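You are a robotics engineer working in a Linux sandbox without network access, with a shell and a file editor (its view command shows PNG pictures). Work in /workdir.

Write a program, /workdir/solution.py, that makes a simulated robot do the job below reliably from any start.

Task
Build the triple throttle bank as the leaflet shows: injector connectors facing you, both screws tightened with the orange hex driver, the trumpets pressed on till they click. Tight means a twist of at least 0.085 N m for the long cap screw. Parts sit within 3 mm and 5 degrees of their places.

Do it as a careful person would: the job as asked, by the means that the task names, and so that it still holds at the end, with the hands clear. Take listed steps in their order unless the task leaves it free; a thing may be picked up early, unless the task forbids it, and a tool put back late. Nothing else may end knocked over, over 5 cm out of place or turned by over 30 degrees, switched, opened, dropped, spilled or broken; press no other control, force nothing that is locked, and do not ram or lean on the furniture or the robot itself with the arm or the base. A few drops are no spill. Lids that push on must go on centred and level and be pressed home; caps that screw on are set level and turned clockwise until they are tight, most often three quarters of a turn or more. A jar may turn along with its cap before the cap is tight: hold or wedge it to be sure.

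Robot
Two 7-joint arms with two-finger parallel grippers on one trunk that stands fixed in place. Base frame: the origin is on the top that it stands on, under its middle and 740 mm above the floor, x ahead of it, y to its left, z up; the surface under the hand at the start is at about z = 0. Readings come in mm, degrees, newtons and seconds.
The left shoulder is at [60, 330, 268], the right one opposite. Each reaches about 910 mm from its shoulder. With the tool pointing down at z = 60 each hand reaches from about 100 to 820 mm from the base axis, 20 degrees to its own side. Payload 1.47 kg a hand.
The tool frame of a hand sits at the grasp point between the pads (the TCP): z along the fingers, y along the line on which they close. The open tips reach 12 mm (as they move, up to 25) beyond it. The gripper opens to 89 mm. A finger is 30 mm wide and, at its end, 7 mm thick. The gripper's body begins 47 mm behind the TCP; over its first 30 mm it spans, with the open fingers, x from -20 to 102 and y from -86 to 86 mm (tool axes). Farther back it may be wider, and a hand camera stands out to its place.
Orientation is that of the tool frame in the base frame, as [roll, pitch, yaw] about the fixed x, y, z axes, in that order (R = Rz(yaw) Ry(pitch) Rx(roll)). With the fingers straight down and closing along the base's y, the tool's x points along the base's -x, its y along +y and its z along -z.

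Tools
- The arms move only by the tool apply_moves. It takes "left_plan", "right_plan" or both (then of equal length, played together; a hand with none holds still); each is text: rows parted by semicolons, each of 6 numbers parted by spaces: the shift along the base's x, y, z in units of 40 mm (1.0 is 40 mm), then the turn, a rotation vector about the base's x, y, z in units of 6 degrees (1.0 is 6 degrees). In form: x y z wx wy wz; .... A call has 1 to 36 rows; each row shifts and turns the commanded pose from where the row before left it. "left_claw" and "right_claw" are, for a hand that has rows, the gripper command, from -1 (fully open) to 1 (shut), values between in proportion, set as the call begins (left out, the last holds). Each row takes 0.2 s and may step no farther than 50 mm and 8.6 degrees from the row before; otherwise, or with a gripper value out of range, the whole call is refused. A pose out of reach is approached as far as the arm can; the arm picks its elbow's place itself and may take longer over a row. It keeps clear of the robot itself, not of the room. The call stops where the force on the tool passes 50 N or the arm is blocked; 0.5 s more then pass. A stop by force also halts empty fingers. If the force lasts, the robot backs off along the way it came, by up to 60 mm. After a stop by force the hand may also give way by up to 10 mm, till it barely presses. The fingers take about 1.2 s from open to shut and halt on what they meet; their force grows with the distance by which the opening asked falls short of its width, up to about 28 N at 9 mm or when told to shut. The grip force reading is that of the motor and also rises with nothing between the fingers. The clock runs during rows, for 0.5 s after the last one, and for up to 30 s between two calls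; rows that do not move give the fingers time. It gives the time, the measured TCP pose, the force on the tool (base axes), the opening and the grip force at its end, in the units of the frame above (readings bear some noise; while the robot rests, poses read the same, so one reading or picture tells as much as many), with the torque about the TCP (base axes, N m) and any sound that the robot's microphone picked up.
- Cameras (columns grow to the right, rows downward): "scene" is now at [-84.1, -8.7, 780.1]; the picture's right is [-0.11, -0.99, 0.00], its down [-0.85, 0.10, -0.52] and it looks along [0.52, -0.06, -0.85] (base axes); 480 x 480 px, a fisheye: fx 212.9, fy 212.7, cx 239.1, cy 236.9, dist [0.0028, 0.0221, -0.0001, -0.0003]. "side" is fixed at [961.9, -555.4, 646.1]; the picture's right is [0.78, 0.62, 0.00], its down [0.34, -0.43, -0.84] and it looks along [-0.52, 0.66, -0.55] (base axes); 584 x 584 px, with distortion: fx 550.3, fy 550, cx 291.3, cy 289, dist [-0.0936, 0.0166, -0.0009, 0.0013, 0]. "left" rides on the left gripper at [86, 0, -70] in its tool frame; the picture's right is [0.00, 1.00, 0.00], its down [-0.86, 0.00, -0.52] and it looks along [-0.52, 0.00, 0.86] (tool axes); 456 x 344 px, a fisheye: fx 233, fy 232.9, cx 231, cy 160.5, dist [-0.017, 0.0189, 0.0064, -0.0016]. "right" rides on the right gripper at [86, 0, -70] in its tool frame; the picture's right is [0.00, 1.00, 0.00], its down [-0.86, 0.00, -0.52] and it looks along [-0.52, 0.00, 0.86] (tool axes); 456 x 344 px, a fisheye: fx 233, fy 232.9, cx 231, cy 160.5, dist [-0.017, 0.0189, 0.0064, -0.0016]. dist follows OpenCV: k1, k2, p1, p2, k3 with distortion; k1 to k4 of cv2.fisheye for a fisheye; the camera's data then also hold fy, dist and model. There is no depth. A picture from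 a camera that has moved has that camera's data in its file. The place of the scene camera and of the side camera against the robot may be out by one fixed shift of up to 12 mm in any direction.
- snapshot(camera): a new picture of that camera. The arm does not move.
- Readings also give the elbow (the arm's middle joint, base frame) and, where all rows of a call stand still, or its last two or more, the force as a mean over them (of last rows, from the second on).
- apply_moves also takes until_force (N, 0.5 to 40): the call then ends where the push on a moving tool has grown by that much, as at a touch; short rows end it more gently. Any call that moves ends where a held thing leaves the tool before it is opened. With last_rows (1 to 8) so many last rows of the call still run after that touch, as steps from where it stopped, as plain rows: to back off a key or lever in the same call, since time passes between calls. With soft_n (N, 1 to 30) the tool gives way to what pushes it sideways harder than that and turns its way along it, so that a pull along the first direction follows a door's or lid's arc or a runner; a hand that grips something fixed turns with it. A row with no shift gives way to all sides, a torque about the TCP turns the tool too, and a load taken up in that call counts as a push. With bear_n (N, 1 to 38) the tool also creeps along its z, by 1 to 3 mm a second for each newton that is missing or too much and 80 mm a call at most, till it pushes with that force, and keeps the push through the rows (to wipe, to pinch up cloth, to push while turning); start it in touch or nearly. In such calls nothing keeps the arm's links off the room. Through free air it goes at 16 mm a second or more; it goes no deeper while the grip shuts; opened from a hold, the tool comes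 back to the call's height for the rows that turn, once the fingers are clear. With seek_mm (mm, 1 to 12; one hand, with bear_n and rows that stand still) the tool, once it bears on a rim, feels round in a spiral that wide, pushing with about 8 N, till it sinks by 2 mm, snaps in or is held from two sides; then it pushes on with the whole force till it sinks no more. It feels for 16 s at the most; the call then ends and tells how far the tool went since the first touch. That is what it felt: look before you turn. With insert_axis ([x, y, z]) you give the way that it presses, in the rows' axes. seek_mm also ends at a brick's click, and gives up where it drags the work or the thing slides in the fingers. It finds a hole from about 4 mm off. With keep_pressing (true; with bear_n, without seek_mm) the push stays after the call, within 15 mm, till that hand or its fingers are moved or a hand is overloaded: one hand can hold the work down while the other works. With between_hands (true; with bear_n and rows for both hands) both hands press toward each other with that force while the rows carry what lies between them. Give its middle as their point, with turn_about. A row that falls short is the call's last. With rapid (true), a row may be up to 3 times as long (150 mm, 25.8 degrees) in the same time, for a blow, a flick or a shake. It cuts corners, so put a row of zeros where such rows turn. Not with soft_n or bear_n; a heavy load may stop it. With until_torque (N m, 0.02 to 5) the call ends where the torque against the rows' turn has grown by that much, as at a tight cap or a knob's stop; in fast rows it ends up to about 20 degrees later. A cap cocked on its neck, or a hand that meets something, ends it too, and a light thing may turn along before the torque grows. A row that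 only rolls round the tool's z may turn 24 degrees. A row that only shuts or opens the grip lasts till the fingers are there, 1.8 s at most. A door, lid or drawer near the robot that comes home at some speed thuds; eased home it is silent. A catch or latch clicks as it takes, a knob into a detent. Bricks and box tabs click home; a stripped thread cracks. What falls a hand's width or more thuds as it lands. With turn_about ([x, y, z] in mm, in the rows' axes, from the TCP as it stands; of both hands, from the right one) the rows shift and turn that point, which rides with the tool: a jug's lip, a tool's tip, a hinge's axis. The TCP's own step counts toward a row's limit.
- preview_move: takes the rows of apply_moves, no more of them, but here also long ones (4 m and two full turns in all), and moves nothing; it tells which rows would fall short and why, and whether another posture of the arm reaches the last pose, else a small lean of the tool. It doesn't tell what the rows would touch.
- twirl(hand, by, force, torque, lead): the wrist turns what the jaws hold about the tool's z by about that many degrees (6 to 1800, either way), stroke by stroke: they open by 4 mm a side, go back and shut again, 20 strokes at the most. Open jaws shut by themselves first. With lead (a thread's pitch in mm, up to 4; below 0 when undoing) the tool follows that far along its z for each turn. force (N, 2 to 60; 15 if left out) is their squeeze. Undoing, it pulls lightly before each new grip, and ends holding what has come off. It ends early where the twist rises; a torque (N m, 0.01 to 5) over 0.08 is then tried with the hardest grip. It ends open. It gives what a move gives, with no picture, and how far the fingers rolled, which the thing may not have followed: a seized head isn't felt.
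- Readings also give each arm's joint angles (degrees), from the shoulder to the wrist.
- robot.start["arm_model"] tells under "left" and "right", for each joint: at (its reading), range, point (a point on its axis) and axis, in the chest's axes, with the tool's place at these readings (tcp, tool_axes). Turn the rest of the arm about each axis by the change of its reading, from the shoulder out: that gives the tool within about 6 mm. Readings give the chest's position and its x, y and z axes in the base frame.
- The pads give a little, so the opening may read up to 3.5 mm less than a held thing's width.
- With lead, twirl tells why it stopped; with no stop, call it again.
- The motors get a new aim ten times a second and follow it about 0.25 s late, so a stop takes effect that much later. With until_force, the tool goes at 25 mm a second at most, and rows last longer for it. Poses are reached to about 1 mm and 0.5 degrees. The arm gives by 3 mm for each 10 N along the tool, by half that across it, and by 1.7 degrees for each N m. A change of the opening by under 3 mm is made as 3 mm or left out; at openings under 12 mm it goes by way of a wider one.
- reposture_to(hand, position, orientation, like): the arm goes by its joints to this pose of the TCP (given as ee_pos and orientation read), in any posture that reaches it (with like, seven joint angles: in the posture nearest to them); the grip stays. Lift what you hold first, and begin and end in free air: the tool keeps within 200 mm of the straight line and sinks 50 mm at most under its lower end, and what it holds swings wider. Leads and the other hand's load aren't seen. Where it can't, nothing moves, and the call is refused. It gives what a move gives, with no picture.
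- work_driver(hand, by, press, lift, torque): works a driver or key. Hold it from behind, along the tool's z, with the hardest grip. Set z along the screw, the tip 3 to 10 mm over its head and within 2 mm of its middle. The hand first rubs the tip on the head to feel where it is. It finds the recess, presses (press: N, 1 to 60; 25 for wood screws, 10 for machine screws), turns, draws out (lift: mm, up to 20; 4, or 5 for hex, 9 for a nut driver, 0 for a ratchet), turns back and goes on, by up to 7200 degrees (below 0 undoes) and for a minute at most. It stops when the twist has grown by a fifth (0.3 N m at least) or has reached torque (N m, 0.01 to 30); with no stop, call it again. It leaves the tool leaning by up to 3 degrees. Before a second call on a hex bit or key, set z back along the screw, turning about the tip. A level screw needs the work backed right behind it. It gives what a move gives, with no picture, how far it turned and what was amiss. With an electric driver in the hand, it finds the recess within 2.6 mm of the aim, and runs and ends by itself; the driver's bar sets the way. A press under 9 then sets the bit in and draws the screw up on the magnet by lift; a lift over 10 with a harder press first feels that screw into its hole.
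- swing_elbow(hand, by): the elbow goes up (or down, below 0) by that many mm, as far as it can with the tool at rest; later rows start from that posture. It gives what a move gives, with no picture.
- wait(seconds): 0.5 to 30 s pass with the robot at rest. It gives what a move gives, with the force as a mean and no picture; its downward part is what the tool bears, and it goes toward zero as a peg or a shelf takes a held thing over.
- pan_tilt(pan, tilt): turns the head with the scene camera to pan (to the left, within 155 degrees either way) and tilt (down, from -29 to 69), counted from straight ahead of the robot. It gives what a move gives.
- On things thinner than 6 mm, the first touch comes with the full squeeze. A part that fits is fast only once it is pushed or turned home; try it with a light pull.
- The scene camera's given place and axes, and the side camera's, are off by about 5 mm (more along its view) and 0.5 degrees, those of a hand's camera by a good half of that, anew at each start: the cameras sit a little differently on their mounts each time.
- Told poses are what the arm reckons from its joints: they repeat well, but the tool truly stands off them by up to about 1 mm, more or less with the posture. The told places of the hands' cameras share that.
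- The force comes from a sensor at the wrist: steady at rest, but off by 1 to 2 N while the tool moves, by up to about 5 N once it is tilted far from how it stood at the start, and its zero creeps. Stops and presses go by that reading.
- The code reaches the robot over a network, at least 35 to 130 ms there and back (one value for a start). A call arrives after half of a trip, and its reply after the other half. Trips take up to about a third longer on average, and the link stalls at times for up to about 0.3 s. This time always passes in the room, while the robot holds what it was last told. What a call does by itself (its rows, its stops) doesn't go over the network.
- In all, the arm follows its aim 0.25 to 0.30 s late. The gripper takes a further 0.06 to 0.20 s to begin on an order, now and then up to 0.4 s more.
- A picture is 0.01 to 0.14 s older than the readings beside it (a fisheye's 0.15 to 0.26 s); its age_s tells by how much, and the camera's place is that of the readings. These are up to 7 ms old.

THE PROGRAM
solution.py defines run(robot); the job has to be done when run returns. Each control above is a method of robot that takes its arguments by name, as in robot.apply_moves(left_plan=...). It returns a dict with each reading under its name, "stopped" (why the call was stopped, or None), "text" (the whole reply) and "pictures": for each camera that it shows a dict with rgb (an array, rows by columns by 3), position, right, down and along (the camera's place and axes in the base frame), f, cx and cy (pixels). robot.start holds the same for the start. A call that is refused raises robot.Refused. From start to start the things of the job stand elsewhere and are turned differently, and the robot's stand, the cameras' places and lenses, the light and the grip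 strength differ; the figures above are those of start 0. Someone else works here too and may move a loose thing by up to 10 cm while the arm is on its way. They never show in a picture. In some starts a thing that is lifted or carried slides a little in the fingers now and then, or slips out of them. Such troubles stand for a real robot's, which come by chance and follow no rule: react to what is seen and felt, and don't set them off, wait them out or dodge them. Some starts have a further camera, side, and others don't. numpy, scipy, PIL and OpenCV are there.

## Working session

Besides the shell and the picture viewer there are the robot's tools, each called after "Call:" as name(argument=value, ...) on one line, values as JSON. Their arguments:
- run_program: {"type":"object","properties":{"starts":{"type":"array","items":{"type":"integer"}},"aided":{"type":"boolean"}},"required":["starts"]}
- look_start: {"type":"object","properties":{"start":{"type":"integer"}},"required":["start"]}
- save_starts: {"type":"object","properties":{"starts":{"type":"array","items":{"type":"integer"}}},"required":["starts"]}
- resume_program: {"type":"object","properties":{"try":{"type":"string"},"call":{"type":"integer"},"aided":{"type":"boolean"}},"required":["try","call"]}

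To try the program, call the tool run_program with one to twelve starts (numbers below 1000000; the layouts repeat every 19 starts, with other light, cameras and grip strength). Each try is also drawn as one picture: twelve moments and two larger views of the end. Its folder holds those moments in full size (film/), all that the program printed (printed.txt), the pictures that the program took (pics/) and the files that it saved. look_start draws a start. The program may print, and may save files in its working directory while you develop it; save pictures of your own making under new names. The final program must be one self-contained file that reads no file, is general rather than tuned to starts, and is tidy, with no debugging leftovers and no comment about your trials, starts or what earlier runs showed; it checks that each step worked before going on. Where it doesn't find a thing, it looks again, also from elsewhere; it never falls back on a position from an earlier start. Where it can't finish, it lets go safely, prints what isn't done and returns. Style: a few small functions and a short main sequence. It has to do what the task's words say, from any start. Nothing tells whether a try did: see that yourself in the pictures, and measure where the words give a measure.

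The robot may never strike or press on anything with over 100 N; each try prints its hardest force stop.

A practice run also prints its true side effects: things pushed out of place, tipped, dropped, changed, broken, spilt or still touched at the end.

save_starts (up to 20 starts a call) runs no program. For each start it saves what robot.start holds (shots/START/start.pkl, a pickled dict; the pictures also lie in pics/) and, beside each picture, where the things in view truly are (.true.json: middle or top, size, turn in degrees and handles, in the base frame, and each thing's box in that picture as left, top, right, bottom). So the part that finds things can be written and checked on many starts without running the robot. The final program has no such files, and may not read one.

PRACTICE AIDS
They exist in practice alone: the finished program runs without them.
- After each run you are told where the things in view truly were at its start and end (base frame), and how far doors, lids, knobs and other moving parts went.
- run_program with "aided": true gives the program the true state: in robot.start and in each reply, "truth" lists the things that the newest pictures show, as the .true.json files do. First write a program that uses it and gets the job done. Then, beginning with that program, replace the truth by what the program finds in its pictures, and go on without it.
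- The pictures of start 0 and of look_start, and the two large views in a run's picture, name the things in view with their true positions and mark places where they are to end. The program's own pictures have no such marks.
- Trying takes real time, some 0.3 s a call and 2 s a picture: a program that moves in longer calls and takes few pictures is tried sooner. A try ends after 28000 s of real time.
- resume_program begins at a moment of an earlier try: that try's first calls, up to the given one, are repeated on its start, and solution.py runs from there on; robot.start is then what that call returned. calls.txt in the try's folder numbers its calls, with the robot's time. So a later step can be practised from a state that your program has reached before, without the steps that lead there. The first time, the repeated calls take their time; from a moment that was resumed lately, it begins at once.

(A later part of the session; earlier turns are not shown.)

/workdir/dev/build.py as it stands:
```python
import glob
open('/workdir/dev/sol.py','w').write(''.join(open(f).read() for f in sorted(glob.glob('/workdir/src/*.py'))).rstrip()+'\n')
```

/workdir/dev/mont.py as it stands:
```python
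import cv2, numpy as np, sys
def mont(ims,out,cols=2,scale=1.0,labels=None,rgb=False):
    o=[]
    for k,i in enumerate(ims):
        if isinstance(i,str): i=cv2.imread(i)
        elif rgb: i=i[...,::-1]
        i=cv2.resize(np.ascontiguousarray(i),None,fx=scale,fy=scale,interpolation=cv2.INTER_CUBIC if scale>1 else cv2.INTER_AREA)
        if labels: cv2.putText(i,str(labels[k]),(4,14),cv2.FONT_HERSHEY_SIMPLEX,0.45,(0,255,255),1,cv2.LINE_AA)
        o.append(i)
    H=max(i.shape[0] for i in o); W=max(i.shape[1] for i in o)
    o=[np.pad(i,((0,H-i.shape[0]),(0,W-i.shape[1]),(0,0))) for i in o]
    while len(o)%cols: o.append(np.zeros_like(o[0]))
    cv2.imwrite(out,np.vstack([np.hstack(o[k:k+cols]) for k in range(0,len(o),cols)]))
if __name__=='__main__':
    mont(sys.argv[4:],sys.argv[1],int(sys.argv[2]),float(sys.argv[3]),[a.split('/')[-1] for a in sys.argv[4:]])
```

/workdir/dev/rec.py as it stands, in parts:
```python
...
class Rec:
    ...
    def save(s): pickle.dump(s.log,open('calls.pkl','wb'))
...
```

```bash
cd /workdir; cat src/g_handling.py
```

```text
# ---------------------------------------------------------------- taking and setting down

CLEAR_HEIGHT = 85  # finger tips at this height pass over all loose parts but the driver
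TAKE_GAP, RELEASE_GAP = 12, 9  # how much wider than a part the fingers open
PECKS = [(0, 0)] + [p[:2] for r, n in ((0.8, 6), (1.6, 10), (2.5, 14)) for p in circle(r, 0, n=n)]


def roomiest(arm, options, width=None, suits=lambda T: True):
    """Of (cost, tool pose) options, one that the arm reaches from above with room round the hand."""
    rooms = [min(arm.hand_room(T, width), 10) for _, T in options]
    for room, (_, T) in sorted(zip(rooms, options), key=lambda o: o[1][0] - o[0]):
        if (room > 1 and all(arm.hand_room(raised(T, z), width) > min(room, 6) - 1 for z in (40, 80))
                and all(arm.posture(raised(T, z)) is not None for z in (0, 80)) and suits(T)):
            return T
    return None


def grasps(kind):
    """Ways to take a kind of part, as (turn, lean, shift on the pads): the wanted ones, then makeshifts.

    A fallen part is taken aslant from its top end, so that a quarter turn of the hand stands it up.
    """
    if kind is not kind.standing:
        return ([(0, 38, 15), (180, -52, -15)],
                [(yaw, lean, 15 * np.sign(lean)) for yaw in (0, 180) for lean in (0, 12, -12, 24, -24)])
    yaws = kind.grip.yaws if kind in (RAIL, DRIVER) else ANY_YAW
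    leaning = [(yaw, lean, shift + 8 * np.sign(lean))
               for yaw, lean, shift in product(yaws, (0, 10, 20, 30, -15), kind.grip.shifts)]
    return (list(product(kind.grip.yaws, [0], kind.grip.shifts)),
            [way for way in leaning if abs(way[2]) < 10 or kind is RAIL])


def tips_at(point, width, yaw, lean, shift):
    """The tool pose that has the finger tips at a point, shifted along their edge."""
    T = down(0, 0, 0, yaw, lean)
    return pose(*(point - apply(T, (shift, 0, reach_of_tips(width))))) @ T


def best_grasp(arm, part, ways):
    """The best tool pose for taking a part, if there is any; one that has failed comes last."""
    grip, options = part.kind.grip, []
    for yaw, lean, shift in ways:
        dip = (15 * np.sign(lean) - shift) * np.sin(np.radians(lean))  # of the fingers' lower corner
        lift = max(0, dip + min(2, grip.tips) - grip.tips)
        T = tips_at(apply(part.pose, (0, 0, grip.tips + lift)), grip.width, heading(part.pose) + yaw, lean, shift)
        failed = any(norm(place(T) - place(old)) < 20 and norm(turn_between(T, old)) < 25
                     for old in arm.cell.tried)
        awkward = abs(wrap(heading(T) - arm.azimuth(T))) / 40 + abs(wrap(yaw)) / 60
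        options.append((awkward + abs(lean) / 4 + abs(shift) ** 0.5 + lift + 20 * failed, T))
    with arm.cell.ignoring(part):
        return roomiest(arm, options, grip.width + TAKE_GAP)


def plan_grasp(arm, part):
    """A tool pose for taking a part, in the part's frame, and whether the part can be mounted from it."""
    for makeshift, ways in enumerate(grasps(part.kind)):
        if (tool := best_grasp(arm, part, ways)) is not None:
            return inv(part.pose) @ tool, not makeshift and part.kind is part.kind.standing
    return None, False


def above(part, hold, by):
    """The tool pose of a grasp, raised till the finger tips are that far over the part."""
    return raised(part.pose @ hold, part.kind.height - part.kind.grip.tips + by)


def sight(arm, part, attempt):
    """Looks for a part where it was last seen; gives it as it is now, or None."""
    top, kind = apply(part.pose, (0, 0, part.kind.height)), part.kind.standing
    views = [arm.view_pose(top, arm.azimuth(part.pose) + yaw, 220, lean)
             for lean in (0, 12, 24, 36) for yaw in np.roll((0, -30, 30), attempt)]
    with suppress(StopIteration):
        arm.travel(next(T for T in views if arm.hand_room(T) > 15 and arm.posture(T) is not None))
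    view = arm.look()
    arm.cell.forget(part)
    arm.cell.note(view, kind)
    near = [p for p in arm.cell.parts if p.kind.standing is kind and norm(place(p.pose) - place(part.pose)) < 40]
    if not near and view.coverage(part) > 0.6 and (seen := fit_part([view], part)).score > 0.5:
        return arm.cell.renew(part, seen)  # it touches something of its colour
    if not near and view.coverage(part) > 0.3 and part.score > -0.5:
        arm.cell.renew(part, part._replace(score=part.score - 0.6))  # it gets a look from another side
    return min(near, key=lambda p: norm(place(p.pose) - place(part.pose)), default=None)


def draw_out(arm, part):
    """Draws a hemmed-in part toward the open bench, with the finger tips on top of it, and never back."""
    def openness(way):
        gaps = cdist(points[:, :2] + way[:2], cell.obstacles[:, :2]).min(1)
        return np.log(gaps + 1).mean() + 6 * np.log(min(norm((top + way - arm.points0[1])[:2]), 300))

    cell, width = arm.cell, 37 * (part.kind.standing is TRUMPET)
    points = apply(part.pose, part.kind.corners)[::5]
    level = points[:, 2].max()
    top = np.r_[points[points[:, 2] > level - 5].mean(0)[:2], level]
    cell.tried.clear()
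    with cell.ignoring(part):
        ways = [way for way in circle(15, 0) if cell.is_open(top + 8 * way) and way @ cell.drawn > -1]
        way = cell.drawn = 2.5 * max(ways, key=openness, default=np.zeros(3))
        options = [(abs(yaw) / 40 + abs(shift) + lean / 5, tips_at(top, width, yaw, lean, shift))
                   for yaw in ANY_YAW for lean, shift in ((0, 0), (0, -9), (0, 9), (25, 14), (42, 15))]
        tool = roomiest(arm, options, width + 1, lambda T: arm.hand_room(pose(*way) @ T, width + 1) > 1
                        and arm.way_to(raised(T, CLEAR_HEIGHT)) is not None)
    if tool is None or part.kind.sunk:
        raise Trouble(f"the {part.kind.name} at {place(part.pose)[:2].round()} cannot be reached")
    arm.grip(width)
    arm.travel(raised(tool, CLEAR_HEIGHT))
    arm.settle(raised(tool, 25))
    if arm.lower(23 + part.kind.height, 3, 1):
        arm.rise(-2, 1)
        arm.move(pose(*way) @ arm.tool, 3, until_force=12)
    arm.rise(CLEAR_HEIGHT, 10)
    cell.renew(part, part._replace(pose=pose(*way / 2) @ part.pose))


def connector_shows(view, T):
    """Whether an upright injector's connector is where its pose has it."""
    barrel, connector = INJECTOR.solids
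    drawn = view.draw([connector], T) & ~view.draw([barrel, *INJECTOR.front], T) & view.clear
    return 2 * np.count_nonzero(view.mask("green") & drawn) >= np.count_nonzero(drawn)


def close_in(arm, part, hold):
    """Brings the open hand over a part, looking as it comes; gives the part, or None if it is gone."""
    arm.grip(part.kind.grip.width + TAKE_GAP)
    for go, by in ((arm.travel, max(30, CLEAR_HEIGHT - part.kind.height)), (arm.settle, 10)):
        go(above(part, hold, by))
        view = arm.look()
        seen = fit_part([view], part, reach=5)
        backward = part.kind is INJECTOR and not connector_shows(view, seen.pose)
        if seen.score < 0.4 or view.coverage(seen) < 0.3 or backward:
            arm.cell.forget(part)
            arm.cell.note(view)
            return None
        part = arm.cell.renew(part, seen)
    return part


def fills_hand(arm, kind):
    """Whether the opening suits a kind of part; a soft one gives, and a fallen one may be caught anywhere."""
    spare = 17 if kind.grip.squeeze else 3.5 if kind is kind.standing else 0.45 * kind.grip.width
    return abs(arm.width - kind.grip.width) < spare


def take(arm, part, hold):
    """Grips a part, notes how it sits in the hand and lifts it."""
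    arm.settle(above(part, hold, 10))
    arm.settle(part.pose @ hold)
    arm.grip(part.kind.grip.squeeze)
    if not fills_hand(arm, part.kind):
        arm.grip(part.kind.grip.width + TAKE_GAP)
        raise Trouble(f"the {part.kind.name} was missed")
    arm.cell.tried, arm.cell.drawn = [], np.zeros(3)
    arm.cell.forget(part)
    arm.cell.holder = part.pose if part.kind.sunk else arm.cell.holder
    hold = inv(arm.tool) @ fit_part([arm.look()], part, reach=4).pose
    arm.held = Part(part.kind, pose(y=-hold[1, 3]) @ hold)  # the fingers centre it
    arm.rise(10, 4)
    arm.rise(70)


def tipped_to_bit(view, T, pads):
    """The held driver, tipped between the pads so that it ends where the dark line of its bit does."""
    def off_end(T):
        return norm(view.project(place(T) + 2 * pads[:3, 0]) - view.project(line[end]))

    T = fit([view], BIT.edges, BIT.colour, T, (0, 0, 0, 1, 0, 0), pads, 4)[0]
    line = apply(T, block([0], [0], np.arange(40, -45, -0.5)))
    across = np.outer((-6, 6, -1, 0, 1), pads[:3, 1])
    red = sample(view.rgb[..., 0], view.project(line + across[:, None]))
    beside, along = red[:2].min(0), red[2:].min(0)
    ends = np.flatnonzero(along > np.maximum((np.median(along[:40]) + beside) / 2, 20))
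    if len(ends) == 0 or beside[end := ends[0]] < 26:  # the ground behind it is too dark
        return T
    return min((pads @ pose(ry=a) @ inv(pads) @ T for a in np.arange(-12, 12, 0.2)), key=off_end)


def check_hold(arm):
    """Looks whether the held part is still there, and allows for any sliding; gives the picture."""
    view, (kind, T, _) = arm.look(), arm.carried
    if not fills_hand(arm, kind) or kind.grip.squeeze and view.coverage(arm.carried) < 0.2:
        arm.held = None
        raise Dropped(f"the {kind.name} slipped out of the fingers")
    pads = view.tool @ pose(*apply(arm.held.pose, (0, 0, kind.grip.tips + 6)))
    if kind is DRIVER:
        for _ in range(2):
            T, _ = fit([view], kind.edges, kind.colour, T, (0, 0, 6, 0, 0, 0), pads, 12)
            T = tipped_to_bit(view, T, pads)
    else:
        freedom = (0.3, 0.3, 6, 0, 6 * (kind.height > kind.span), 0)
        seen, share = fit([view], kind.edges, kind.colour, T, freedom, pads, 12)
        pixels = norm(view.project(place(seen)) - view.project(place(T)))
        T = seen if share > 0.5 and (T[2, 3] - seen[2, 3] > 2.5 or pixels > 4) else T
    arm.held = Part(kind, inv(view.tool) @ T)
    return view


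def feel_in(arm, tool, depth, spare, force=6):
    """Lowers the held part into a hole, trying round about, till it is within spare of the tool pose."""
    hover = depth + 4
    for shift in PECKS:
        arm.settle(raised(pose(*shift) @ tool, hover))
        arm.lower(hover + 2, force, 1.5)
        short = arm.tool[2, 3] - tool[2, 3]
        if short < spare:
            return
        hover = max(depth, short) + 3
        arm.rise(hover - short, 5)
    raise Trouble(f"the {arm.held.kind.name} does not go in")


def let_go(arm, lift):
    width, arm.held = arm.held.kind.grip.width, None
    arm.grip(width + RELEASE_GAP)
    arm.rise(lift, 10)


def as_it_rests(held):
    """The held part in the best way of resting that the hand can turn it to."""
    standing = held.kind.standing
    for kind in (standing, *standing.fallen):
        T = held.pose @ held.kind.frame @ inv(kind.frame)
        if T[2, 2] < -0.53:
            return Part(kind, T @ inv(held.kind.poise) if kind is standing else T)
    return held


def resting_place(arm):
    """The held part as it may rest in its holder, or else on a free spot of the bench, easy to take."""
    def easy(T):
        return kind.sunk or ((abs(apply(T @ hold, kind.corners)[:, :2]) < BENCH).all()
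                             and best_grasp(arm, Part(kind, T @ hold), grasps(kind)[0]) is not None
                             and arm.way_to(raised(T, 80)) is not None)

    kind, hold, _ = as_it_rests(arm.held)
    spots = [arm.cell.holder] if kind.sunk else arm.cell.free_spots(arm)
    options = [(rank / 8 + abs(yaw) / 20, spot @ pose(rz=yaw) @ inv(hold))
               for rank, spot in enumerate(spots) for yaw in ANY_YAW]
    tool = roomiest(arm, [(cost + abs(heading(T)) / 30, T) for cost, T in options],
                    arm.width + RELEASE_GAP if kind.sunk else None, easy)
    if tool is None:
        raise Trouble(f"there is no room to set the {kind.name} down")
    return Part(kind, tool @ hold)


def put_back(arm):
    part = resting_place(arm)
    arm.travel(raised(part.pose @ inv(as_it_rests(arm.held).pose), 80 + part.kind.sunk / 2))
    check_hold(arm)
    tool = part.pose @ inv(as_it_rests(arm.held).pose)
    if part.kind.sunk:
        feel_in(arm, tool, part.kind.sunk, 7)
    elif not arm.move(raised(tool, 14), 5, until_force=5):
        arm.lower(20, 3, 1)
    elif arm.tool[2, 3] > tool[2, 3] + 25 + part.kind.span / 4:
        arm.cell.tried.append(tool)
        raise Trouble(f"something lies where the {part.kind.name} was to be set down")
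    let_go(arm, CLEAR_HEIGHT)
    arm.cell.parts.append(part)
    arm.cell.update_obstacles()


def pick_up(cell, kind):
    """Gets a part of a kind into a hand; tells whether it can be mounted as it is held."""
    for attempt in range(8):
        part = cell.find(kind)
        arm = cell.arm_for(cell.holder if kind.sunk and part.kind is not kind else part.pose)
        if part.kind is not SCREW and (part := sight(arm, part, attempt)) is None:
            continue
        hold, final = plan_grasp(arm, part)
        failures = sum(norm((place(T) - place(part.pose))[:2]) < 40 for T in cell.tried)
        if hold is None or failures > 2 and not part.kind.sunk:
            draw_out(arm, part)
            continue
        cell.tried.append(part.pose @ hold)
        if part := close_in(arm, part, hold):
            take(arm, part, hold)
            return final
    raise Trouble(f"no {kind.name} could be picked up")


def fetch(cell, kind):
    """Takes a part, setting it down and taking it anew till it can be mounted; gives the arm."""
    for _ in range(5):
        if pick_up(cell, kind):
            return cell.arm
        put_back(cell.arm)
    raise Trouble(f"the {kind.name} cannot be got upright into the hand")
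```

```bash
cd /workdir; cat src/h_steps.py; ls runs/053_start55; wc -l runs/053_start55/calls.txt
```

```text
# ---------------------------------------------------------------- the leaflet's steps

TWIST = 0.17  # N m, twice what the screws need


def body_seen(arm, view):
    """The body's pose as the arm sees it in its present posture."""
    view = view.without(arm.cell.built + ([arm.carried] if arm.held else []))
    body, share = fit_body([view], arm.body, (1.5, 1.5, 0, 0, 0, 0.3), reach=4)
    return body if share > 0.3 else arm.body


def offer(arm, home, depth):
    """Holds the part over its place on the body; gives the tool pose that would bring it home."""
    kind = arm.held.kind
    yaws = [0] if kind in (INJECTOR, RAIL) else ANY_YAW
    tools = [arm.body @ home @ pose(rz=yaw) @ inv(arm.held.pose) for yaw in yaws]
    tool = roomiest(arm, [(abs(heading(T)) / 30, T) for T in tools], kind.grip.width + RELEASE_GAP)
    if tool is None:
        raise Trouble(f"there is no room to mount the {kind.name}")
    goal = inv(arm.body) @ tool @ arm.held.pose
    arm.travel(raised(tool, depth + 40))
    arm.move(raised(tool, depth + 18), 5, until_force=8)
    view = check_hold(arm)
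    if slant(arm.held.pose) > 3:
        raise Trouble(f"the {kind.name} has slid askew in the fingers")
    return body_seen(arm, view) @ goal @ inv(arm.held.pose)


def reach_for(cell, tips, width):
    """Brings the tips of the empty hand, at an opening, to a point on the body; gives the arm."""
    arm, local = cell.arm, raised(down(*tips), reach_of_tips(width))
    arm.grip(width)
    arm.travel(raised(arm.body @ local, 50))
    tool = body_seen(arm, arm.look()) @ local
    arm.settle(raised(tool, 20))
    arm.settle(tool)
    return arm


def seen_at(arm, kind, home):
    """Looks at a part in its place on the body; gives its pose against that place."""
    view = arm.look()
    place_seen = body_seen(arm, view) @ home
    view = view.without([p for p in arm.cell.built if p.kind is RAIL and kind is INJECTOR])
    seen = fit_part([view], Part(kind, place_seen), (0.7, 0.7, 3, 0, 0, 0 if kind.round else 9), reach=5)
    if seen.score < 0.3 or view.coverage(seen) < 0.2:
        raise Trouble(f"the {kind.name} is not in its place")
    return inv(place_seen) @ seen.pose


def fit_loosely(cell, kind, home, depth, spare=5):
    """Mounts a part as far as it sinks into its place by itself; gives its pose against that place."""
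    arm = fetch(cell, kind)
    with suppress(Dropped):  # it may have dropped into its place
        feel_in(arm, offer(arm, home, depth), depth, spare)
        let_go(arm, 40)
    seen = seen_at(arm, kind, home)
    cell.add(Part(kind, arm.body @ home))
    return seen


def press_seal(cell, at, force):
    """Pushes on a seal in the full grip, since finger tips would sink into the rubber."""
    arm = reach_for(cell, (*at, 53.5), 31)
    arm.grip(0)
    arm.push(force)
    if arm.width < 11:  # it has rolled onto its edge and is held by its faces
        cell.built.pop()
        arm.held = Part(SEAL.fallen[0], inv(arm.tool) @ arm.body @ pose(*at, 42.5, rz=90))
        raise Trouble("the seal has rolled over")
    arm.grip(31)
    arm.rise(40)


def fit_seal(cell, at):
    empty = len(cell.built) == SEATS.index(at)
    if empty and fit_loosely(cell, SEAL, pose(*at, 48), 3, 6)[2, 3] < -2.4:
        return  # it has gone home by itself
    for force in (28, 36):
        press_seal(cell, at, force)
        if seen_at(cell.arm, SEAL, pose(*at, 45))[2, 3] < 0.7:
            return
    raise Trouble("the seal does not go home")


def make_room(cell, _):
    """Takes the rail away from the body's front, where the parts to come would hem it in."""
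    if within(cell.body, place(cell.find(RAIL).pose), 105, 200):
        put_back(fetch(cell, RAIL))


def fit_injector(cell, at):
    fit_loosely(cell, INJECTOR, pose(*at, 35), 22)


def fit_spacer(cell, at):
    fit_loosely(cell, SPACER, pose(*at, 60), 6, 2.4)


def fit_rail(cell, at):
    fit_loosely(cell, RAIL, pose(*at, 90), 13)


def fit_screw(cell, at):
    fit_loosely(cell, SCREW, pose(*at, 56.5), 38.5)


def upright(arm, tool):
    """The upright tool pose that has the driver's tip where the given one has it."""
    T = down(0, 0, 0, heading(tool))
    return pose(*(place(tool @ arm.held.pose) - place(T @ arm.held.pose))) @ T


def drive(arm):
    """Works the driver till it stops; tells whether its tip is then where a screwed-down head has it."""
    for _ in range(8):
        if arm.cell.call("work_driver", hand=arm.name, by=3600, press=10, lift=5, torque=TWIST - 0.03):
            return 93 < arm.carried.pose[2, 3] < 100
        arm.move(upright(arm, arm.tool))
    return False


def twist(arm):
    """Turns the driver on by small steps till the wrist feels the wanted twist; gives the twist."""
    arm.rise(-2)
    for _ in range(8):
        arm.move(arm.tool @ pose(rz=3))
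        felt = arm.read("wrist_torque")[2]
        if felt > TWIST:
            break
    arm.move(arm.tool @ pose(rz=-2))
    return felt


def tighten(cell, at):
    arm = cell.arm if cell.arm.held else fetch(cell, DRIVER)
    for _ in range(3):
        tool = offer(arm, pose(*at, 107.5), 52)  # at that height the bit shows against the rail
        arm.settle(raised(upright(arm, tool), 4))
        tight = drive(arm) and twist(arm) > TWIST
        arm.rise(15, 3)
        arm.rise(35)
        if tight:
            return
    raise Trouble("the screw is not tight")


def return_driver(cell, _):
    for _ in range(4):
        if cell.arm.held:
            put_back(cell.arm)
        if cell.find(DRIVER).kind is DRIVER:
            return
        pick_up(cell, DRIVER)
    raise Trouble("the driver is not back in its stand")


def face_connector(cell, at):
    """Sets an injector's connector straight between the fingers."""
    arm = reach_for(cell, (at[0] + 29, at[1], 73), 26)
    arm.grip(10)
    pinched = 12 < arm.width < 14.5
    arm.grip(26)
    arm.rise(60)
    if not pinched or abs(heading(seen_at(arm, INJECTOR, pose(*at, 35)))) > 7:
        raise Trouble("the connector does not face the front")


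def fit_trumpet(cell, at):
    cell.sounds = ""
    fit_loosely(cell, TRUMPET, pose(*at, 76), 7.5, 2.5)


def press_trumpet(cell, at):
    """Presses on a trumpet's rim with the finger tips till it clicks."""
    arm = reach_for(cell, (*at, 126), 37)
    for force in (24, 32, 40):
        if "snap" not in cell.sounds:
            arm.push(force)
    arm.rise(30)
    if "snap" not in cell.sounds:
        raise Trouble("the trumpet did not click")
    seen_at(arm, TRUMPET, pose(*at, 75))


# ---------------------------------------------------------------- the job

STEPS = [("looking over the bench", [None], [lambda cell, _: cell.survey()]),
         ("the seals", SEATS, [fit_seal]),
         ("making room round the rail", [None], [make_room]),
         ("the injectors", SEATS, [fit_injector]),
         ("the spacers", POSTS, [fit_spacer]),
         ("the rail", [(0, 0)], [fit_rail]),
         ("putting the screws in", POSTS, [fit_screw]),
         ("tightening the screws", POSTS, [tighten]),
         ("putting the driver back", [None], [return_driver]),
         ("setting the connectors straight", SEATS, [face_connector]),
         ("the trumpets", BORES, [fit_trumpet, press_trumpet])]


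def recover(cell, _=None):
    """Lifts the hands clear and puts back what they hold."""
    for arm in cell.arms:
        room, room_above = arm.hand_room(arm.tool), arm.hand_room(raised(arm.tool, 60))
        if arm.tool[2, 3] < (260 if arm.held or room < 8 else 70) and room_above >= min(room, 3):
            arm.rise(60, 10)
        if arm.held:
            put_back(arm)


def withdraw(cell, _):
    recover(cell)
    for arm in cell.arms:
        arm.park()


def persist(cell, step, at, tries=10):
    """Does a step, starting it afresh after any trouble; tells whether it worked."""
    for attempt in range(tries):
        try:
            if attempt:
                recover(cell)
            step(cell, at)
            return True
        except (Trouble, ValueError, cv2.error) as trouble:  # a poor picture may defeat a fit
            print(f"Trouble: {trouble}.")
    return False


def run(robot):
    cell = Cell(robot)
    for done, (_, places, steps) in enumerate(STEPS):
        if not all(persist(cell, step, at) for at in places for step in steps):
            print("Not done:", ", ".join(words for words, *_ in STEPS[done:]))
            break
    persist(cell, withdraw, None)
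calls.txt
film
film.png
pics
printed.txt
solution.py
255 runs/053_start55/calls.txt
```

```bash
cd /workdir; cut -c1-220 runs/053_start55/calls.txt | sed -n '100,255p'; ls runs/053_start55/pics | tail -50; cat dev/shoulder.py; cat dev/dry.py
```

```text
100 134.4 s apply_moves
101 136.1 s apply_moves
102 137.0 s apply_moves
103 138.5 s apply_moves
104 139.9 s apply_moves
105 143.8 s apply_moves
106 144.7 s apply_moves
107 146.0 s apply_moves
108 147.2 s apply_moves
109 148.4 s wait
110 148.5 s snapshot
111 150.4 s reposture_to
112 151.5 s wait
113 151.6 s snapshot
114 154.9 s apply_moves
115 156.2 s reposture_to
116 157.3 s wait
117 157.4 s snapshot
118 160.7 s apply_moves
119 161.9 s wait
120 162.0 s snapshot
121 164.9 s reposture_to
122 166.5 s reposture_to
123 167.8 s reposture_to
124 168.9 s wait
125 169.1 s snapshot
126 175.8 s apply_moves
127 177.2 s reposture_to
128 178.4 s wait
129 178.5 s snapshot
130 181.8 s apply_moves
131 182.7 s apply_moves
132 183.8 s wait
133 184.0 s snapshot
134 184.9 s apply_moves
135 186.3 s apply_moves
136 187.2 s apply_moves
137 188.1 s apply_moves
138 188.9 s apply_moves
139 189.8 s apply_moves
140 190.9 s apply_moves
141 192.1 s wait
142 192.2 s snapshot
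143 193.5 s apply_moves
144 195.2 s apply_moves
145 198.5 s reposture_to
146 200.5 s reposture_to
147 202.8 s reposture_to
148 204.3 s reposture_to
149 205.2 s reposture_to
150 206.4 s wait
151 206.5 s snapshot
152 210.0 s apply_moves
153 214.0 s apply_moves
154 215.3 s apply_moves
155 217.9 s apply_moves
156 220.3 s reposture_to
157 221.5 s wait
158 221.6 s snapshot
159 223.6 s apply_moves
160 224.7 s reposture_to
161 225.8 s wait
162 226.0 s snapshot
163 229.3 s apply_moves
164 230.5 s wait
165 230.6 s snapshot
166 232.1 s apply_moves
167 233.4 s apply_moves
168 234.5 s wait
169 234.7 s snapshot
170 235.9 s apply_moves
171 237.6 s apply_moves
172 238.9 s reposture_to
173 241.2 s reposture_to
174 243.4 s reposture_to
175 245.2 s reposture_to
176 246.9 s apply_moves
177 248.0 s wait
178 248.1 s snapshot
179 249.4 s apply_moves
180 251.5 s apply_moves
181 252.6 s apply_moves
182 254.5 s apply_moves
183 255.6 s wait
184 255.8 s snapshot
185 256.7 s apply_moves
186 257.6 s reposture_to
187 258.7 s wait
188 258.9 s snapshot
189 261.0 s apply_moves
190 262.4 s apply_moves
191 263.3 s apply_moves
192 264.8 s apply_moves
193 266.1 s apply_moves
194 270.0 s apply_moves
195 270.9 s apply_moves
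196 272.2 s apply_moves
197 273.6 s apply_moves
198 274.8 s wait
199 274.9 s snapshot
200 276.1 s wait
201 276.2 s snapshot
202 277.5 s reposture_to
203 278.8 s wait
204 279.0 s snapshot
205 280.9 s reposture_to
206 282.0 s wait
207 282.2 s snapshot
208 284.4 s reposture_to
209 285.6 s wait
210 285.7 s snapshot
211 288.5 s reposture_to
212 289.6 s wait
213 289.8 s snapshot
214 292.4 s reposture_to
215 293.5 s wait
216 293.6 s snapshot
217 295.7 s reposture_to
218 296.8 s wait
219 297.0 s snapshot
220 299.4 s reposture_to
221 300.5 s wait
222 300.7 s snapshot
223 302.5 s reposture_to
224 303.7 s wait
225 303.8 s snapshot
226 306.9 s reposture_to
227 308.0 s wait
228 308.1 s snapshot
229 310.3 s reposture_to
230 311.4 s wait
231 311.5 s snapshot
232 314.4 s reposture_to
233 315.5 s wait
234 315.7 s snapshot
235 317.1 s wait
236 317.2 s snapshot
237 320.5 s wait
238 320.6 s snapshot
239 323.8 s wait
240 323.9 s snapshot
241 327.1 s wait
242 327.3 s snapshot
243 330.5 s wait
244 330.6 s snapshot
245 333.9 s wait
246 334.0 s snapshot
247 337.2 s wait
248 337.3 s snapshot
249 340.5 s wait
250 340.6 s snapshot
251 343.8 s wait
252 344.0 s snapshot
253 347.2 s wait
254 347.4 s snapshot
255 351.0 s reposture_to
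215_right.json
215_right.png
219_right.json
219_right.png
232_right.json
232_right.png
234_right.json
234_right.png
237_right.json
237_right.png
240_right.json
240_right.png
243_right.json
243_right.png
247_right.json
247_right.png
250_right.json
250_right.png
253_right.json
253_right.png
256_right.json
256_right.png
259_right.json
259_right.png
263_right.json
263_right.png
266_right.json
266_right.png
269_right.json
269_right.png
271_right.json
271_right.png
273_right.json
273_right.png
276_right.json
276_right.png
278_right.json
278_right.png
280_right.json
280_right.png
282_right.json
282_right.png
284_right.json
284_right.png
286_right.json
286_right.png
289_right.json
289_right.png
291_right.json
291_right.png
"""Fallen parts near the shoulders: simulate plan_grasp/draw_out kinematically."""
from dry import *
sol.Arm.lower=lambda a,*k: (a.rise(-25),True)[1]
rng=np.random.default_rng(int(sys.argv[1])); res=[]
for n in range(int(sys.argv[2])):
    s=int(rng.integers(19)); c,R=fresh(s); R.width=0
    kind=[INJECTOR.fallen[0],SEAL.fallen[0],SPACER.fallen[0],TRUMPET.fallen[0],SEAL,SPACER][n%6]
    side=1 if kind.standing is TRUMPET else -1
    while True:
        r,a=rng.uniform(115,260),rng.uniform(-60,60); T=pose(60,330*side,rz=a)@pose(r)@pose(rz=rng.uniform(-180,180))
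        P=apply(T,kind.corners)
        if cdist(P[:,:2],c.obstacles[c.obstacles[:,2]<60][:,:2]).min()>5 and c.is_open(place(T)): break
    p=Part(kind,T); c.parts.append(p); c.update_obstacles(); arm=c.arm_for(T); log=[]
    try:
        for k in range(8):
            hold,_=plan_grasp(arm,p)
            if hold is not None: arm.travel(above(p,hold,60)); log.append('ok'); break
            draw_out(arm,p); p=c.renew(c.parts[-1],p._replace(pose=pose(*c.drawn)@p.pose)); log.append(place(p.pose)[:2].astype(int).tolist())
    except Trouble as e: log.append('!!! '+str(e)[-40:])
    if len(log)>1 or log[0]!='ok': print(s,kind.name,f'r{r:.0f} a{a:.0f}',place(T)[:2].astype(int),log,flush=True)
"""Kinematic dry run: no pictures, perfect knowledge; reports planning troubles and least gaps."""
import sys; sys.path.insert(0,'/workdir/dev')
from reach import *
class Fake:
    class Refused(Exception): pass
    def __init__(s,c): s.c=c; s.r=dict(c.reply,stopped=None); c.robot=s; s.min=dict(link=(99,0),j6=(99,0)); s.tag=''; s.n=0
    def set(s,a,q):
        T=a.joints(q)[0]; s.r=dict(s.r); s.r[a.name+'_joint angles']=q; s.r[a.name+'_ee_pos']=place(T)
        s.r[a.name+'_orientation']=Rotation.from_matrix(T[:3,:3]).as_euler('xyz',degrees=True)
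        for k,v in (('link',a.link_room(q)),('j6',abs(q[5]))): s.min[k]=min(s.min[k],(round(v),s.tag))
    def reposture_to(s,hand,like,**k): s.n+=1; s.set(s.c.arms[hand=='left'],np.array(like)); return s.r
    def wait(s,**k): return s.r
    def apply_moves(s,**k):
        a=s.c.arms['left_plan' in k]; s.r=dict(s.r)
        if a.name+'_claw' in k:
            w=44.5*(1-k[a.name+'_claw']); s.r[a.name+'_width']=w if w>0 else s.width; return s.r
        d=np.array([[float(x) for x in r.split()] for r in k[a.name+'_plan'].split(';')]).sum(0)
        G=pose(*(place(a.tool)+40*d[:3]),*6*d[3:]); G[:3,:3]=G[:3,:3]@a.tool[:3,:3]; q=a.read('joint angles')
        for _ in range(40):
            T,p,ax=a.joints(q); e=np.r_[(place(G)-place(T))/5,turn_between(T,G)]
            if abs(e).max()<0.01: break
            J=np.c_[np.radians(np.cross(ax,place(T)-p))/5,ax].T; st=np.linalg.pinv(J)@e; q=q+st*min(1,4/abs(st).max()); q[3]=min(q[3],175)
        if abs(e).max()>0.3: print('   SHORT',s.tag,e)
        s.set(a,q); return s.r
class V:
    def __init__(s,a): s.tool=a.tool
    def coverage(s,p): return 1
sol.Arm.look=lambda a: V(a)
sol.fit_part=lambda views,part,*a,**k: part
sol.body_seen=lambda arm,view: arm.body
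sol.connector_shows=lambda *a: True
sol.check_hold=lambda arm: V(arm)
sol.seen_at=lambda arm,kind,home: pose(z=-1)
sol.feel_in=lambda arm,tool,*a: (arm.move(tool))
sol.Arm.push=lambda a,f: setattr(a.cell,'sounds','snap')
sol.Arm.lower=lambda a,*k: a.rise(-14)
sol.drive=lambda a: True; sol.twist=lambda a: 1
sol.face_connector=lambda cell,at: (reach_for(cell,(at[0]+29,at[1],73),26).rise(60))
sol.STEPS[:]=[(w,p,[getattr(sol,f.__name__,f) for f in fs]) for w,p,fs in sol.STEPS[1:]]
_forget=sol.Cell.forget; _take=sol.take
def forget(c,p): c.last=p; _forget(c,p)
sol.Cell.forget=forget
sol.Cell.note=lambda c,v,w=None: (c.parts.append(c.last._replace(score=1)),c.update_obstacles())
def take(arm,part,hold):
    R=arm.cell.robot; R.width=part.kind.grip.width; R.tag=f'{part.kind.name}{place(part.pose)[:2].astype(int)}h{heading(part.pose):.0f}l{slant(part.pose@hold):.0f}'; R.takes.append(R.tag); _take(arm,part,hold)
sol.take=take
sol.Cell.searches=lambda c,k: iter([None])
def fresh(s):
    c=cell_of(s); R=Fake(c); R.takes=[]; c.reply=R.r
    for a in c.arms: R.set(a,a.posture(down(420,470*a.side,320)))
    c.reply=R.r; return c,R
def jitter(c,rng,by):
    for i,p in enumerate(c.parts):
        if p.kind.sunk: continue
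        for _ in range(50):
            T=pose(*rng.uniform(-by,by,2))@p.pose@pose(rz=rng.uniform(-180,180)*(1 if p.kind is not RAIL else 0.1))
            c.update_obstacles(without=p); P=apply(T,p.kind.corners)
            low=c.obstacles[c.obstacles[:,2]<60]
            if min(norm(low[:,:2]-q[:2],axis=1).min() for q in P[::7])>14 and not c.taken(P,10).any() and norm(abs(place(T))[:2]-(60,330))>140 and abs(T[1,3])<580 and T[0,3]<650:
                c.parts[i]=p._replace(pose=T); break
    c.update_obstacles()
def go(c,R,label):
    try:
        for w,places,steps in sol.STEPS:
            for at in places:
                for st in steps: R.tag=st.__name__; st(c,at)
        sol.withdraw(c,None); res='ok'
    except Trouble as e: res=f'!!! {R.tag}: {e}'
    print(label,res,R.min,'takes',len(R.takes),flush=True)
if __name__=='__main__':
    by=float(sys.argv[1])
    for s in map(int,sys.argv[2:]) if sys.argv[2:] else range(19):
        c,R=fresh(s%19)
        if by: jitter(c,np.random.default_rng(s),by)
        go(c,R,s)
```

```bash
cd /workdir; ls runs/053_start55/pics | head -120 | tr '\n' ' '; cat dev/sh.sh; cat dev/off.py; cat dev/reach.py | head -60
```

```text
000_left.json 000_left.png 000_right.json 000_right.png 000_scene.json 000_scene.png 000_side.json 000_side.png 005_right.json 005_right.png 008_right.json 008_right.png 012_right.json 012_right.png 015_right.json 015_right.png 019_right.json 019_right.png 023_right.json 023_right.png 026_right.json 026_right.png 030_right.json 030_right.png 034_right.json 034_right.png 039_left.json 039_left.png 042_left.json 042_left.png 046_left.json 046_left.png 049_left.json 049_left.png 053_left.json 053_left.png 057_left.json 057_left.png 060_left.json 060_left.png 064_left.json 064_left.png 068_left.json 068_left.png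 073_right.json 073_right.png 078_right.json 078_right.png 083_right.json 083_right.png 095_right.json 095_right.png 103_right.json 103_right.png 114_right.json 114_right.png 118_right.json 118_right.png 132_right.json 132_right.png 136_right.json 136_right.png 140_right.json 140_right.png 144_right.json 144_right.png 149_right.json 149_right.png 154_right.json 154_right.png 158_right.json 158_right.png 168_right.json 168_right.png 178_right.json 178_right.png 187_right.json 187_right.png 191_right.json 191_right.png 194_right.json 194_right.png 199_right.json 199_right.png 209_right.json 209_right.png 215_right.json 215_right.png 219_right.json 219_right.png 232_right.json 232_right.png 234_right.json 234_right.png 237_right.json 237_right.png 240_right.json 240_right.png 243_right.json 243_right.png 247_right.json 247_right.png 250_right.json 250_right.png 253_right.json 253_right.png 256_right.json 256_right.png 259_right.json 259_right.png 263_right.json 263_right.png 266_right.json 266_right.png 269_right.json 269_right.png 271_right.json 271_right.png 273_right.json 273_right.png #!/bin/bash
# usage: sh.sh RUN LINES [cols]
d=$(ls -d /workdir/runs/${1}* | head -1)
sed -n "${2}p" $d/trace.txt | grep -v "'until_force': 8} $" | sed "s/^ *//; s/{'until_force': \([0-9]*\)}/uf\1/; s/{'[a-z]*_claw': \(.\{3,4\}\)[0-9]*}/claw\1/; s/ apply / /; s/'stopped': .stopped in row \([0-9]*\) ([a-z]* hand): the force on the tool changed by as much.*tool got./TOUCH r\1/" | cut -c1-${3:-160}; echo
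import sys,pickle; sys.path.insert(0,'/workdir/dev')
import build
from sol import *
from mont import mont
from lay import things
np.set_printoptions(precision=1,suppress=True,linewidth=170)
def load(f): return pickle.load(open(f,'rb'))
class FakeArm:
    def __init__(s): s.lens_fix=np.eye(4)
def views(f):
    arms={'left':FakeArm(),'right':FakeArm()}; out=[]
    for d in load(f):
        h=d['cam']
        if h not in arms: continue
        a=arms[h]; a.tool=pose(*d[h+'_pos']); a.tool[:3,:3]=d[h+'_R']; a.width=d[h+'_w']
        v=View(d,a); v.tag=d['tag']; v.hand=h; out.append(v)
    return out
def show(v,pts=None,scale=4,gain=1.5,pad=14,box=None):
    im=cv2.resize(np.clip(v.rgb*gain,0,255).astype(np.uint8),None,fx=scale,fy=scale,interpolation=cv2.INTER_CUBIC)
    if pts is not None and len(pts):
        uv=v.project(pts)
        for u,w in (uv+.5)*scale-.5: cv2.circle(im,(int(round(u)),int(round(w))),1,(255,255,0),-1)
        if box is None: box=np.r_[np.maximum(uv.min(0)-pad,0),uv.max(0)+pad].astype(int)
    if box is not None and len(box): im=im[box[1]*scale:box[3]*scale,box[0]*scale:box[2]*scale]
    return im
from rec import Replay,Done
import sol
def replay(run,fn=None,stop=None):
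    r=Replay(f'/workdir/runs/{run}/calls.pkl',stop); V=[]; c=Cell(r); old=Arm.look
    def look(s):
        v=old(s); v.i=r.i; v.hand=s.name; V.append(v); return v
    Arm.look=look
    try: (fn or Cell.survey)(c)
    except Done: pass
    finally: Arm.look=old
    return c,V
def closeups(f):
    out={}
    for name,p,h,tool,pic,fix in load(f):
        a=FakeArm(); a.lens_fix=fix; a.tool=tool; a.width=88.7
        out.setdefault(name,(p,[]))[1].append(View(pic,a))
    return out
import glob,functools
@functools.lru_cache(4)
def runlog(run):
    d=sorted(glob.glob(f'/workdir/runs/{run}*'))[0]
    return load(d+'/calls.pkl'),load(d+'/cell.pkl')
def view_at(run,i):
    L,c=runlog(run); h=L[i][1]['camera']; a=c.arms[h=='left']
    j=i
    while h+'_ee_pos' not in L[j][2]: j-=1
    c.reply=L[j][2]; return View(L[i][2]['pictures'][h],a)
def truth_at(run,i,name,near=None):
    L,c=runlog(run); v=view_at(run,i); near=place(v.tool)[:2] if near is None else near
    return min([t for t in L[i][2]['truth'] if name in t['name']],key=lambda t:norm(np.array(t['centre'][:2])-near))
def overlay(v,p,scale=5,**k): return show(v,apply(p.pose,p.kind.edges(v,p.pose).mean(1)),scale,**k)
def cell_at(run,i=None):
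    L,c=runlog(run); K={(k.name,k.frame.round(1).tobytes()):k for b in vars(sol).values() if isinstance(b,Kind) for k in [b,*b.fallen]}
    fix=lambda p: p and p._replace(kind=K[p.kind.name,p.kind.frame.round(1).tobytes()])
    c.parts=[fix(p) for p in c.parts]; c.built=[fix(p) for p in c.built]
    for a in c.arms: a.held=fix(a.held)
    if i: c.reply=L[i][2]
    c.update_obstacles(); return c
import sys; sys.path.insert(0,'/workdir/dev')
from off import *
import time
K={k.name:k for k in vars(sol).values() if isinstance(k,Kind)}
class R: pass
def part_of(t):
    n=t['name'].split()[-1]
    if n not in K: return None
    T=pose(*t['centre'][:2],4 if K[n].sunk else 0,rz=t['yaw']-90+(30 if n=='driver' else 0))
    return Part(K[n],T@pose(*{'injector':(-7,0),'rail':(-11,-11.5)}.get(n,(0,0))))
def cell_of(s):
    r=R(); r.start=load(f'/workdir/shots/{s}/start.pkl'); c=Cell(r); T=things(s)
    y0=[t for t in T if 'driver' in t['name']][0]['centre'][1]-350
    c.body=pose(450,y0); L=[t for t in T if 'leaflet' in t['name']][0]; c.leaflet=pose(*L['centre'][:2],rz=L['yaw']-90)
    c.fixtures=[Fixture(pose(450+x,y0+y,rz=90),np.array(sz)) for x,y,sz in ((120,350,(64,40)),(39,250,(106,44)),(-64,-299,(172,46)))]
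    c.parts=[p for p in map(part_of,T) if p]; c.update_obstacles()
    for a in c.arms: a.body=c.body
    return c
if __name__=='__main__':
  for s in range(19):
    c=cell_of(s); o=[]
    for k in (SEAL,INJECTOR,SPACER,RAIL,SCREW,DRIVER,TRUMPET):
        for p in [p for p in c.parts if p.kind is k]:
            a=c.arms[int(p.pose[1,3]>0)]
            try:
                T,f=plan_grasp(a,p); T=p.pose@T; c.update_obstacles(without=p); room=a.hand_room(T,k.grip.width+12); c.update_obstacles()
                if not f or room<5: o.append(f'{k.name}{place(p.pose)[:2].astype(int)} h{heading(T):.0f} l{slant(T):.0f} r{room:.0f}')
            except Trouble as e: o.append('!!!'+str(e))
        c.parts=[p for p in c.parts if p.kind is not k or k is DRIVER]; c.update_obstacles()
    print(s,'; '.join(o),flush=True)
```

```bash
cd /workdir; python3 - <<'E'
from PIL import Image, ImageDraw
import glob
ids=[23,73,132,136,140,144,149,154,158,168,178,187,191,194,199,209,215,219,232,234]
ims=[]
for i in ids:
    f=glob.glob(f'runs/053_start55/pics/{i:03d}_*.png')[0]
    im=Image.open(f).convert('RGB'); ImageDraw.Draw(im).text((5,5),str(i),fill='yellow'); ims.append(im)
W,H=ims[0].size
M=Image.new('RGB',(W*4,H*5))
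for k,im in enumerate(ims): M.paste(im,((k%4)*W,(k//4)*H))
M.save('my/m55.png')
E
```

```text
(no output)
```

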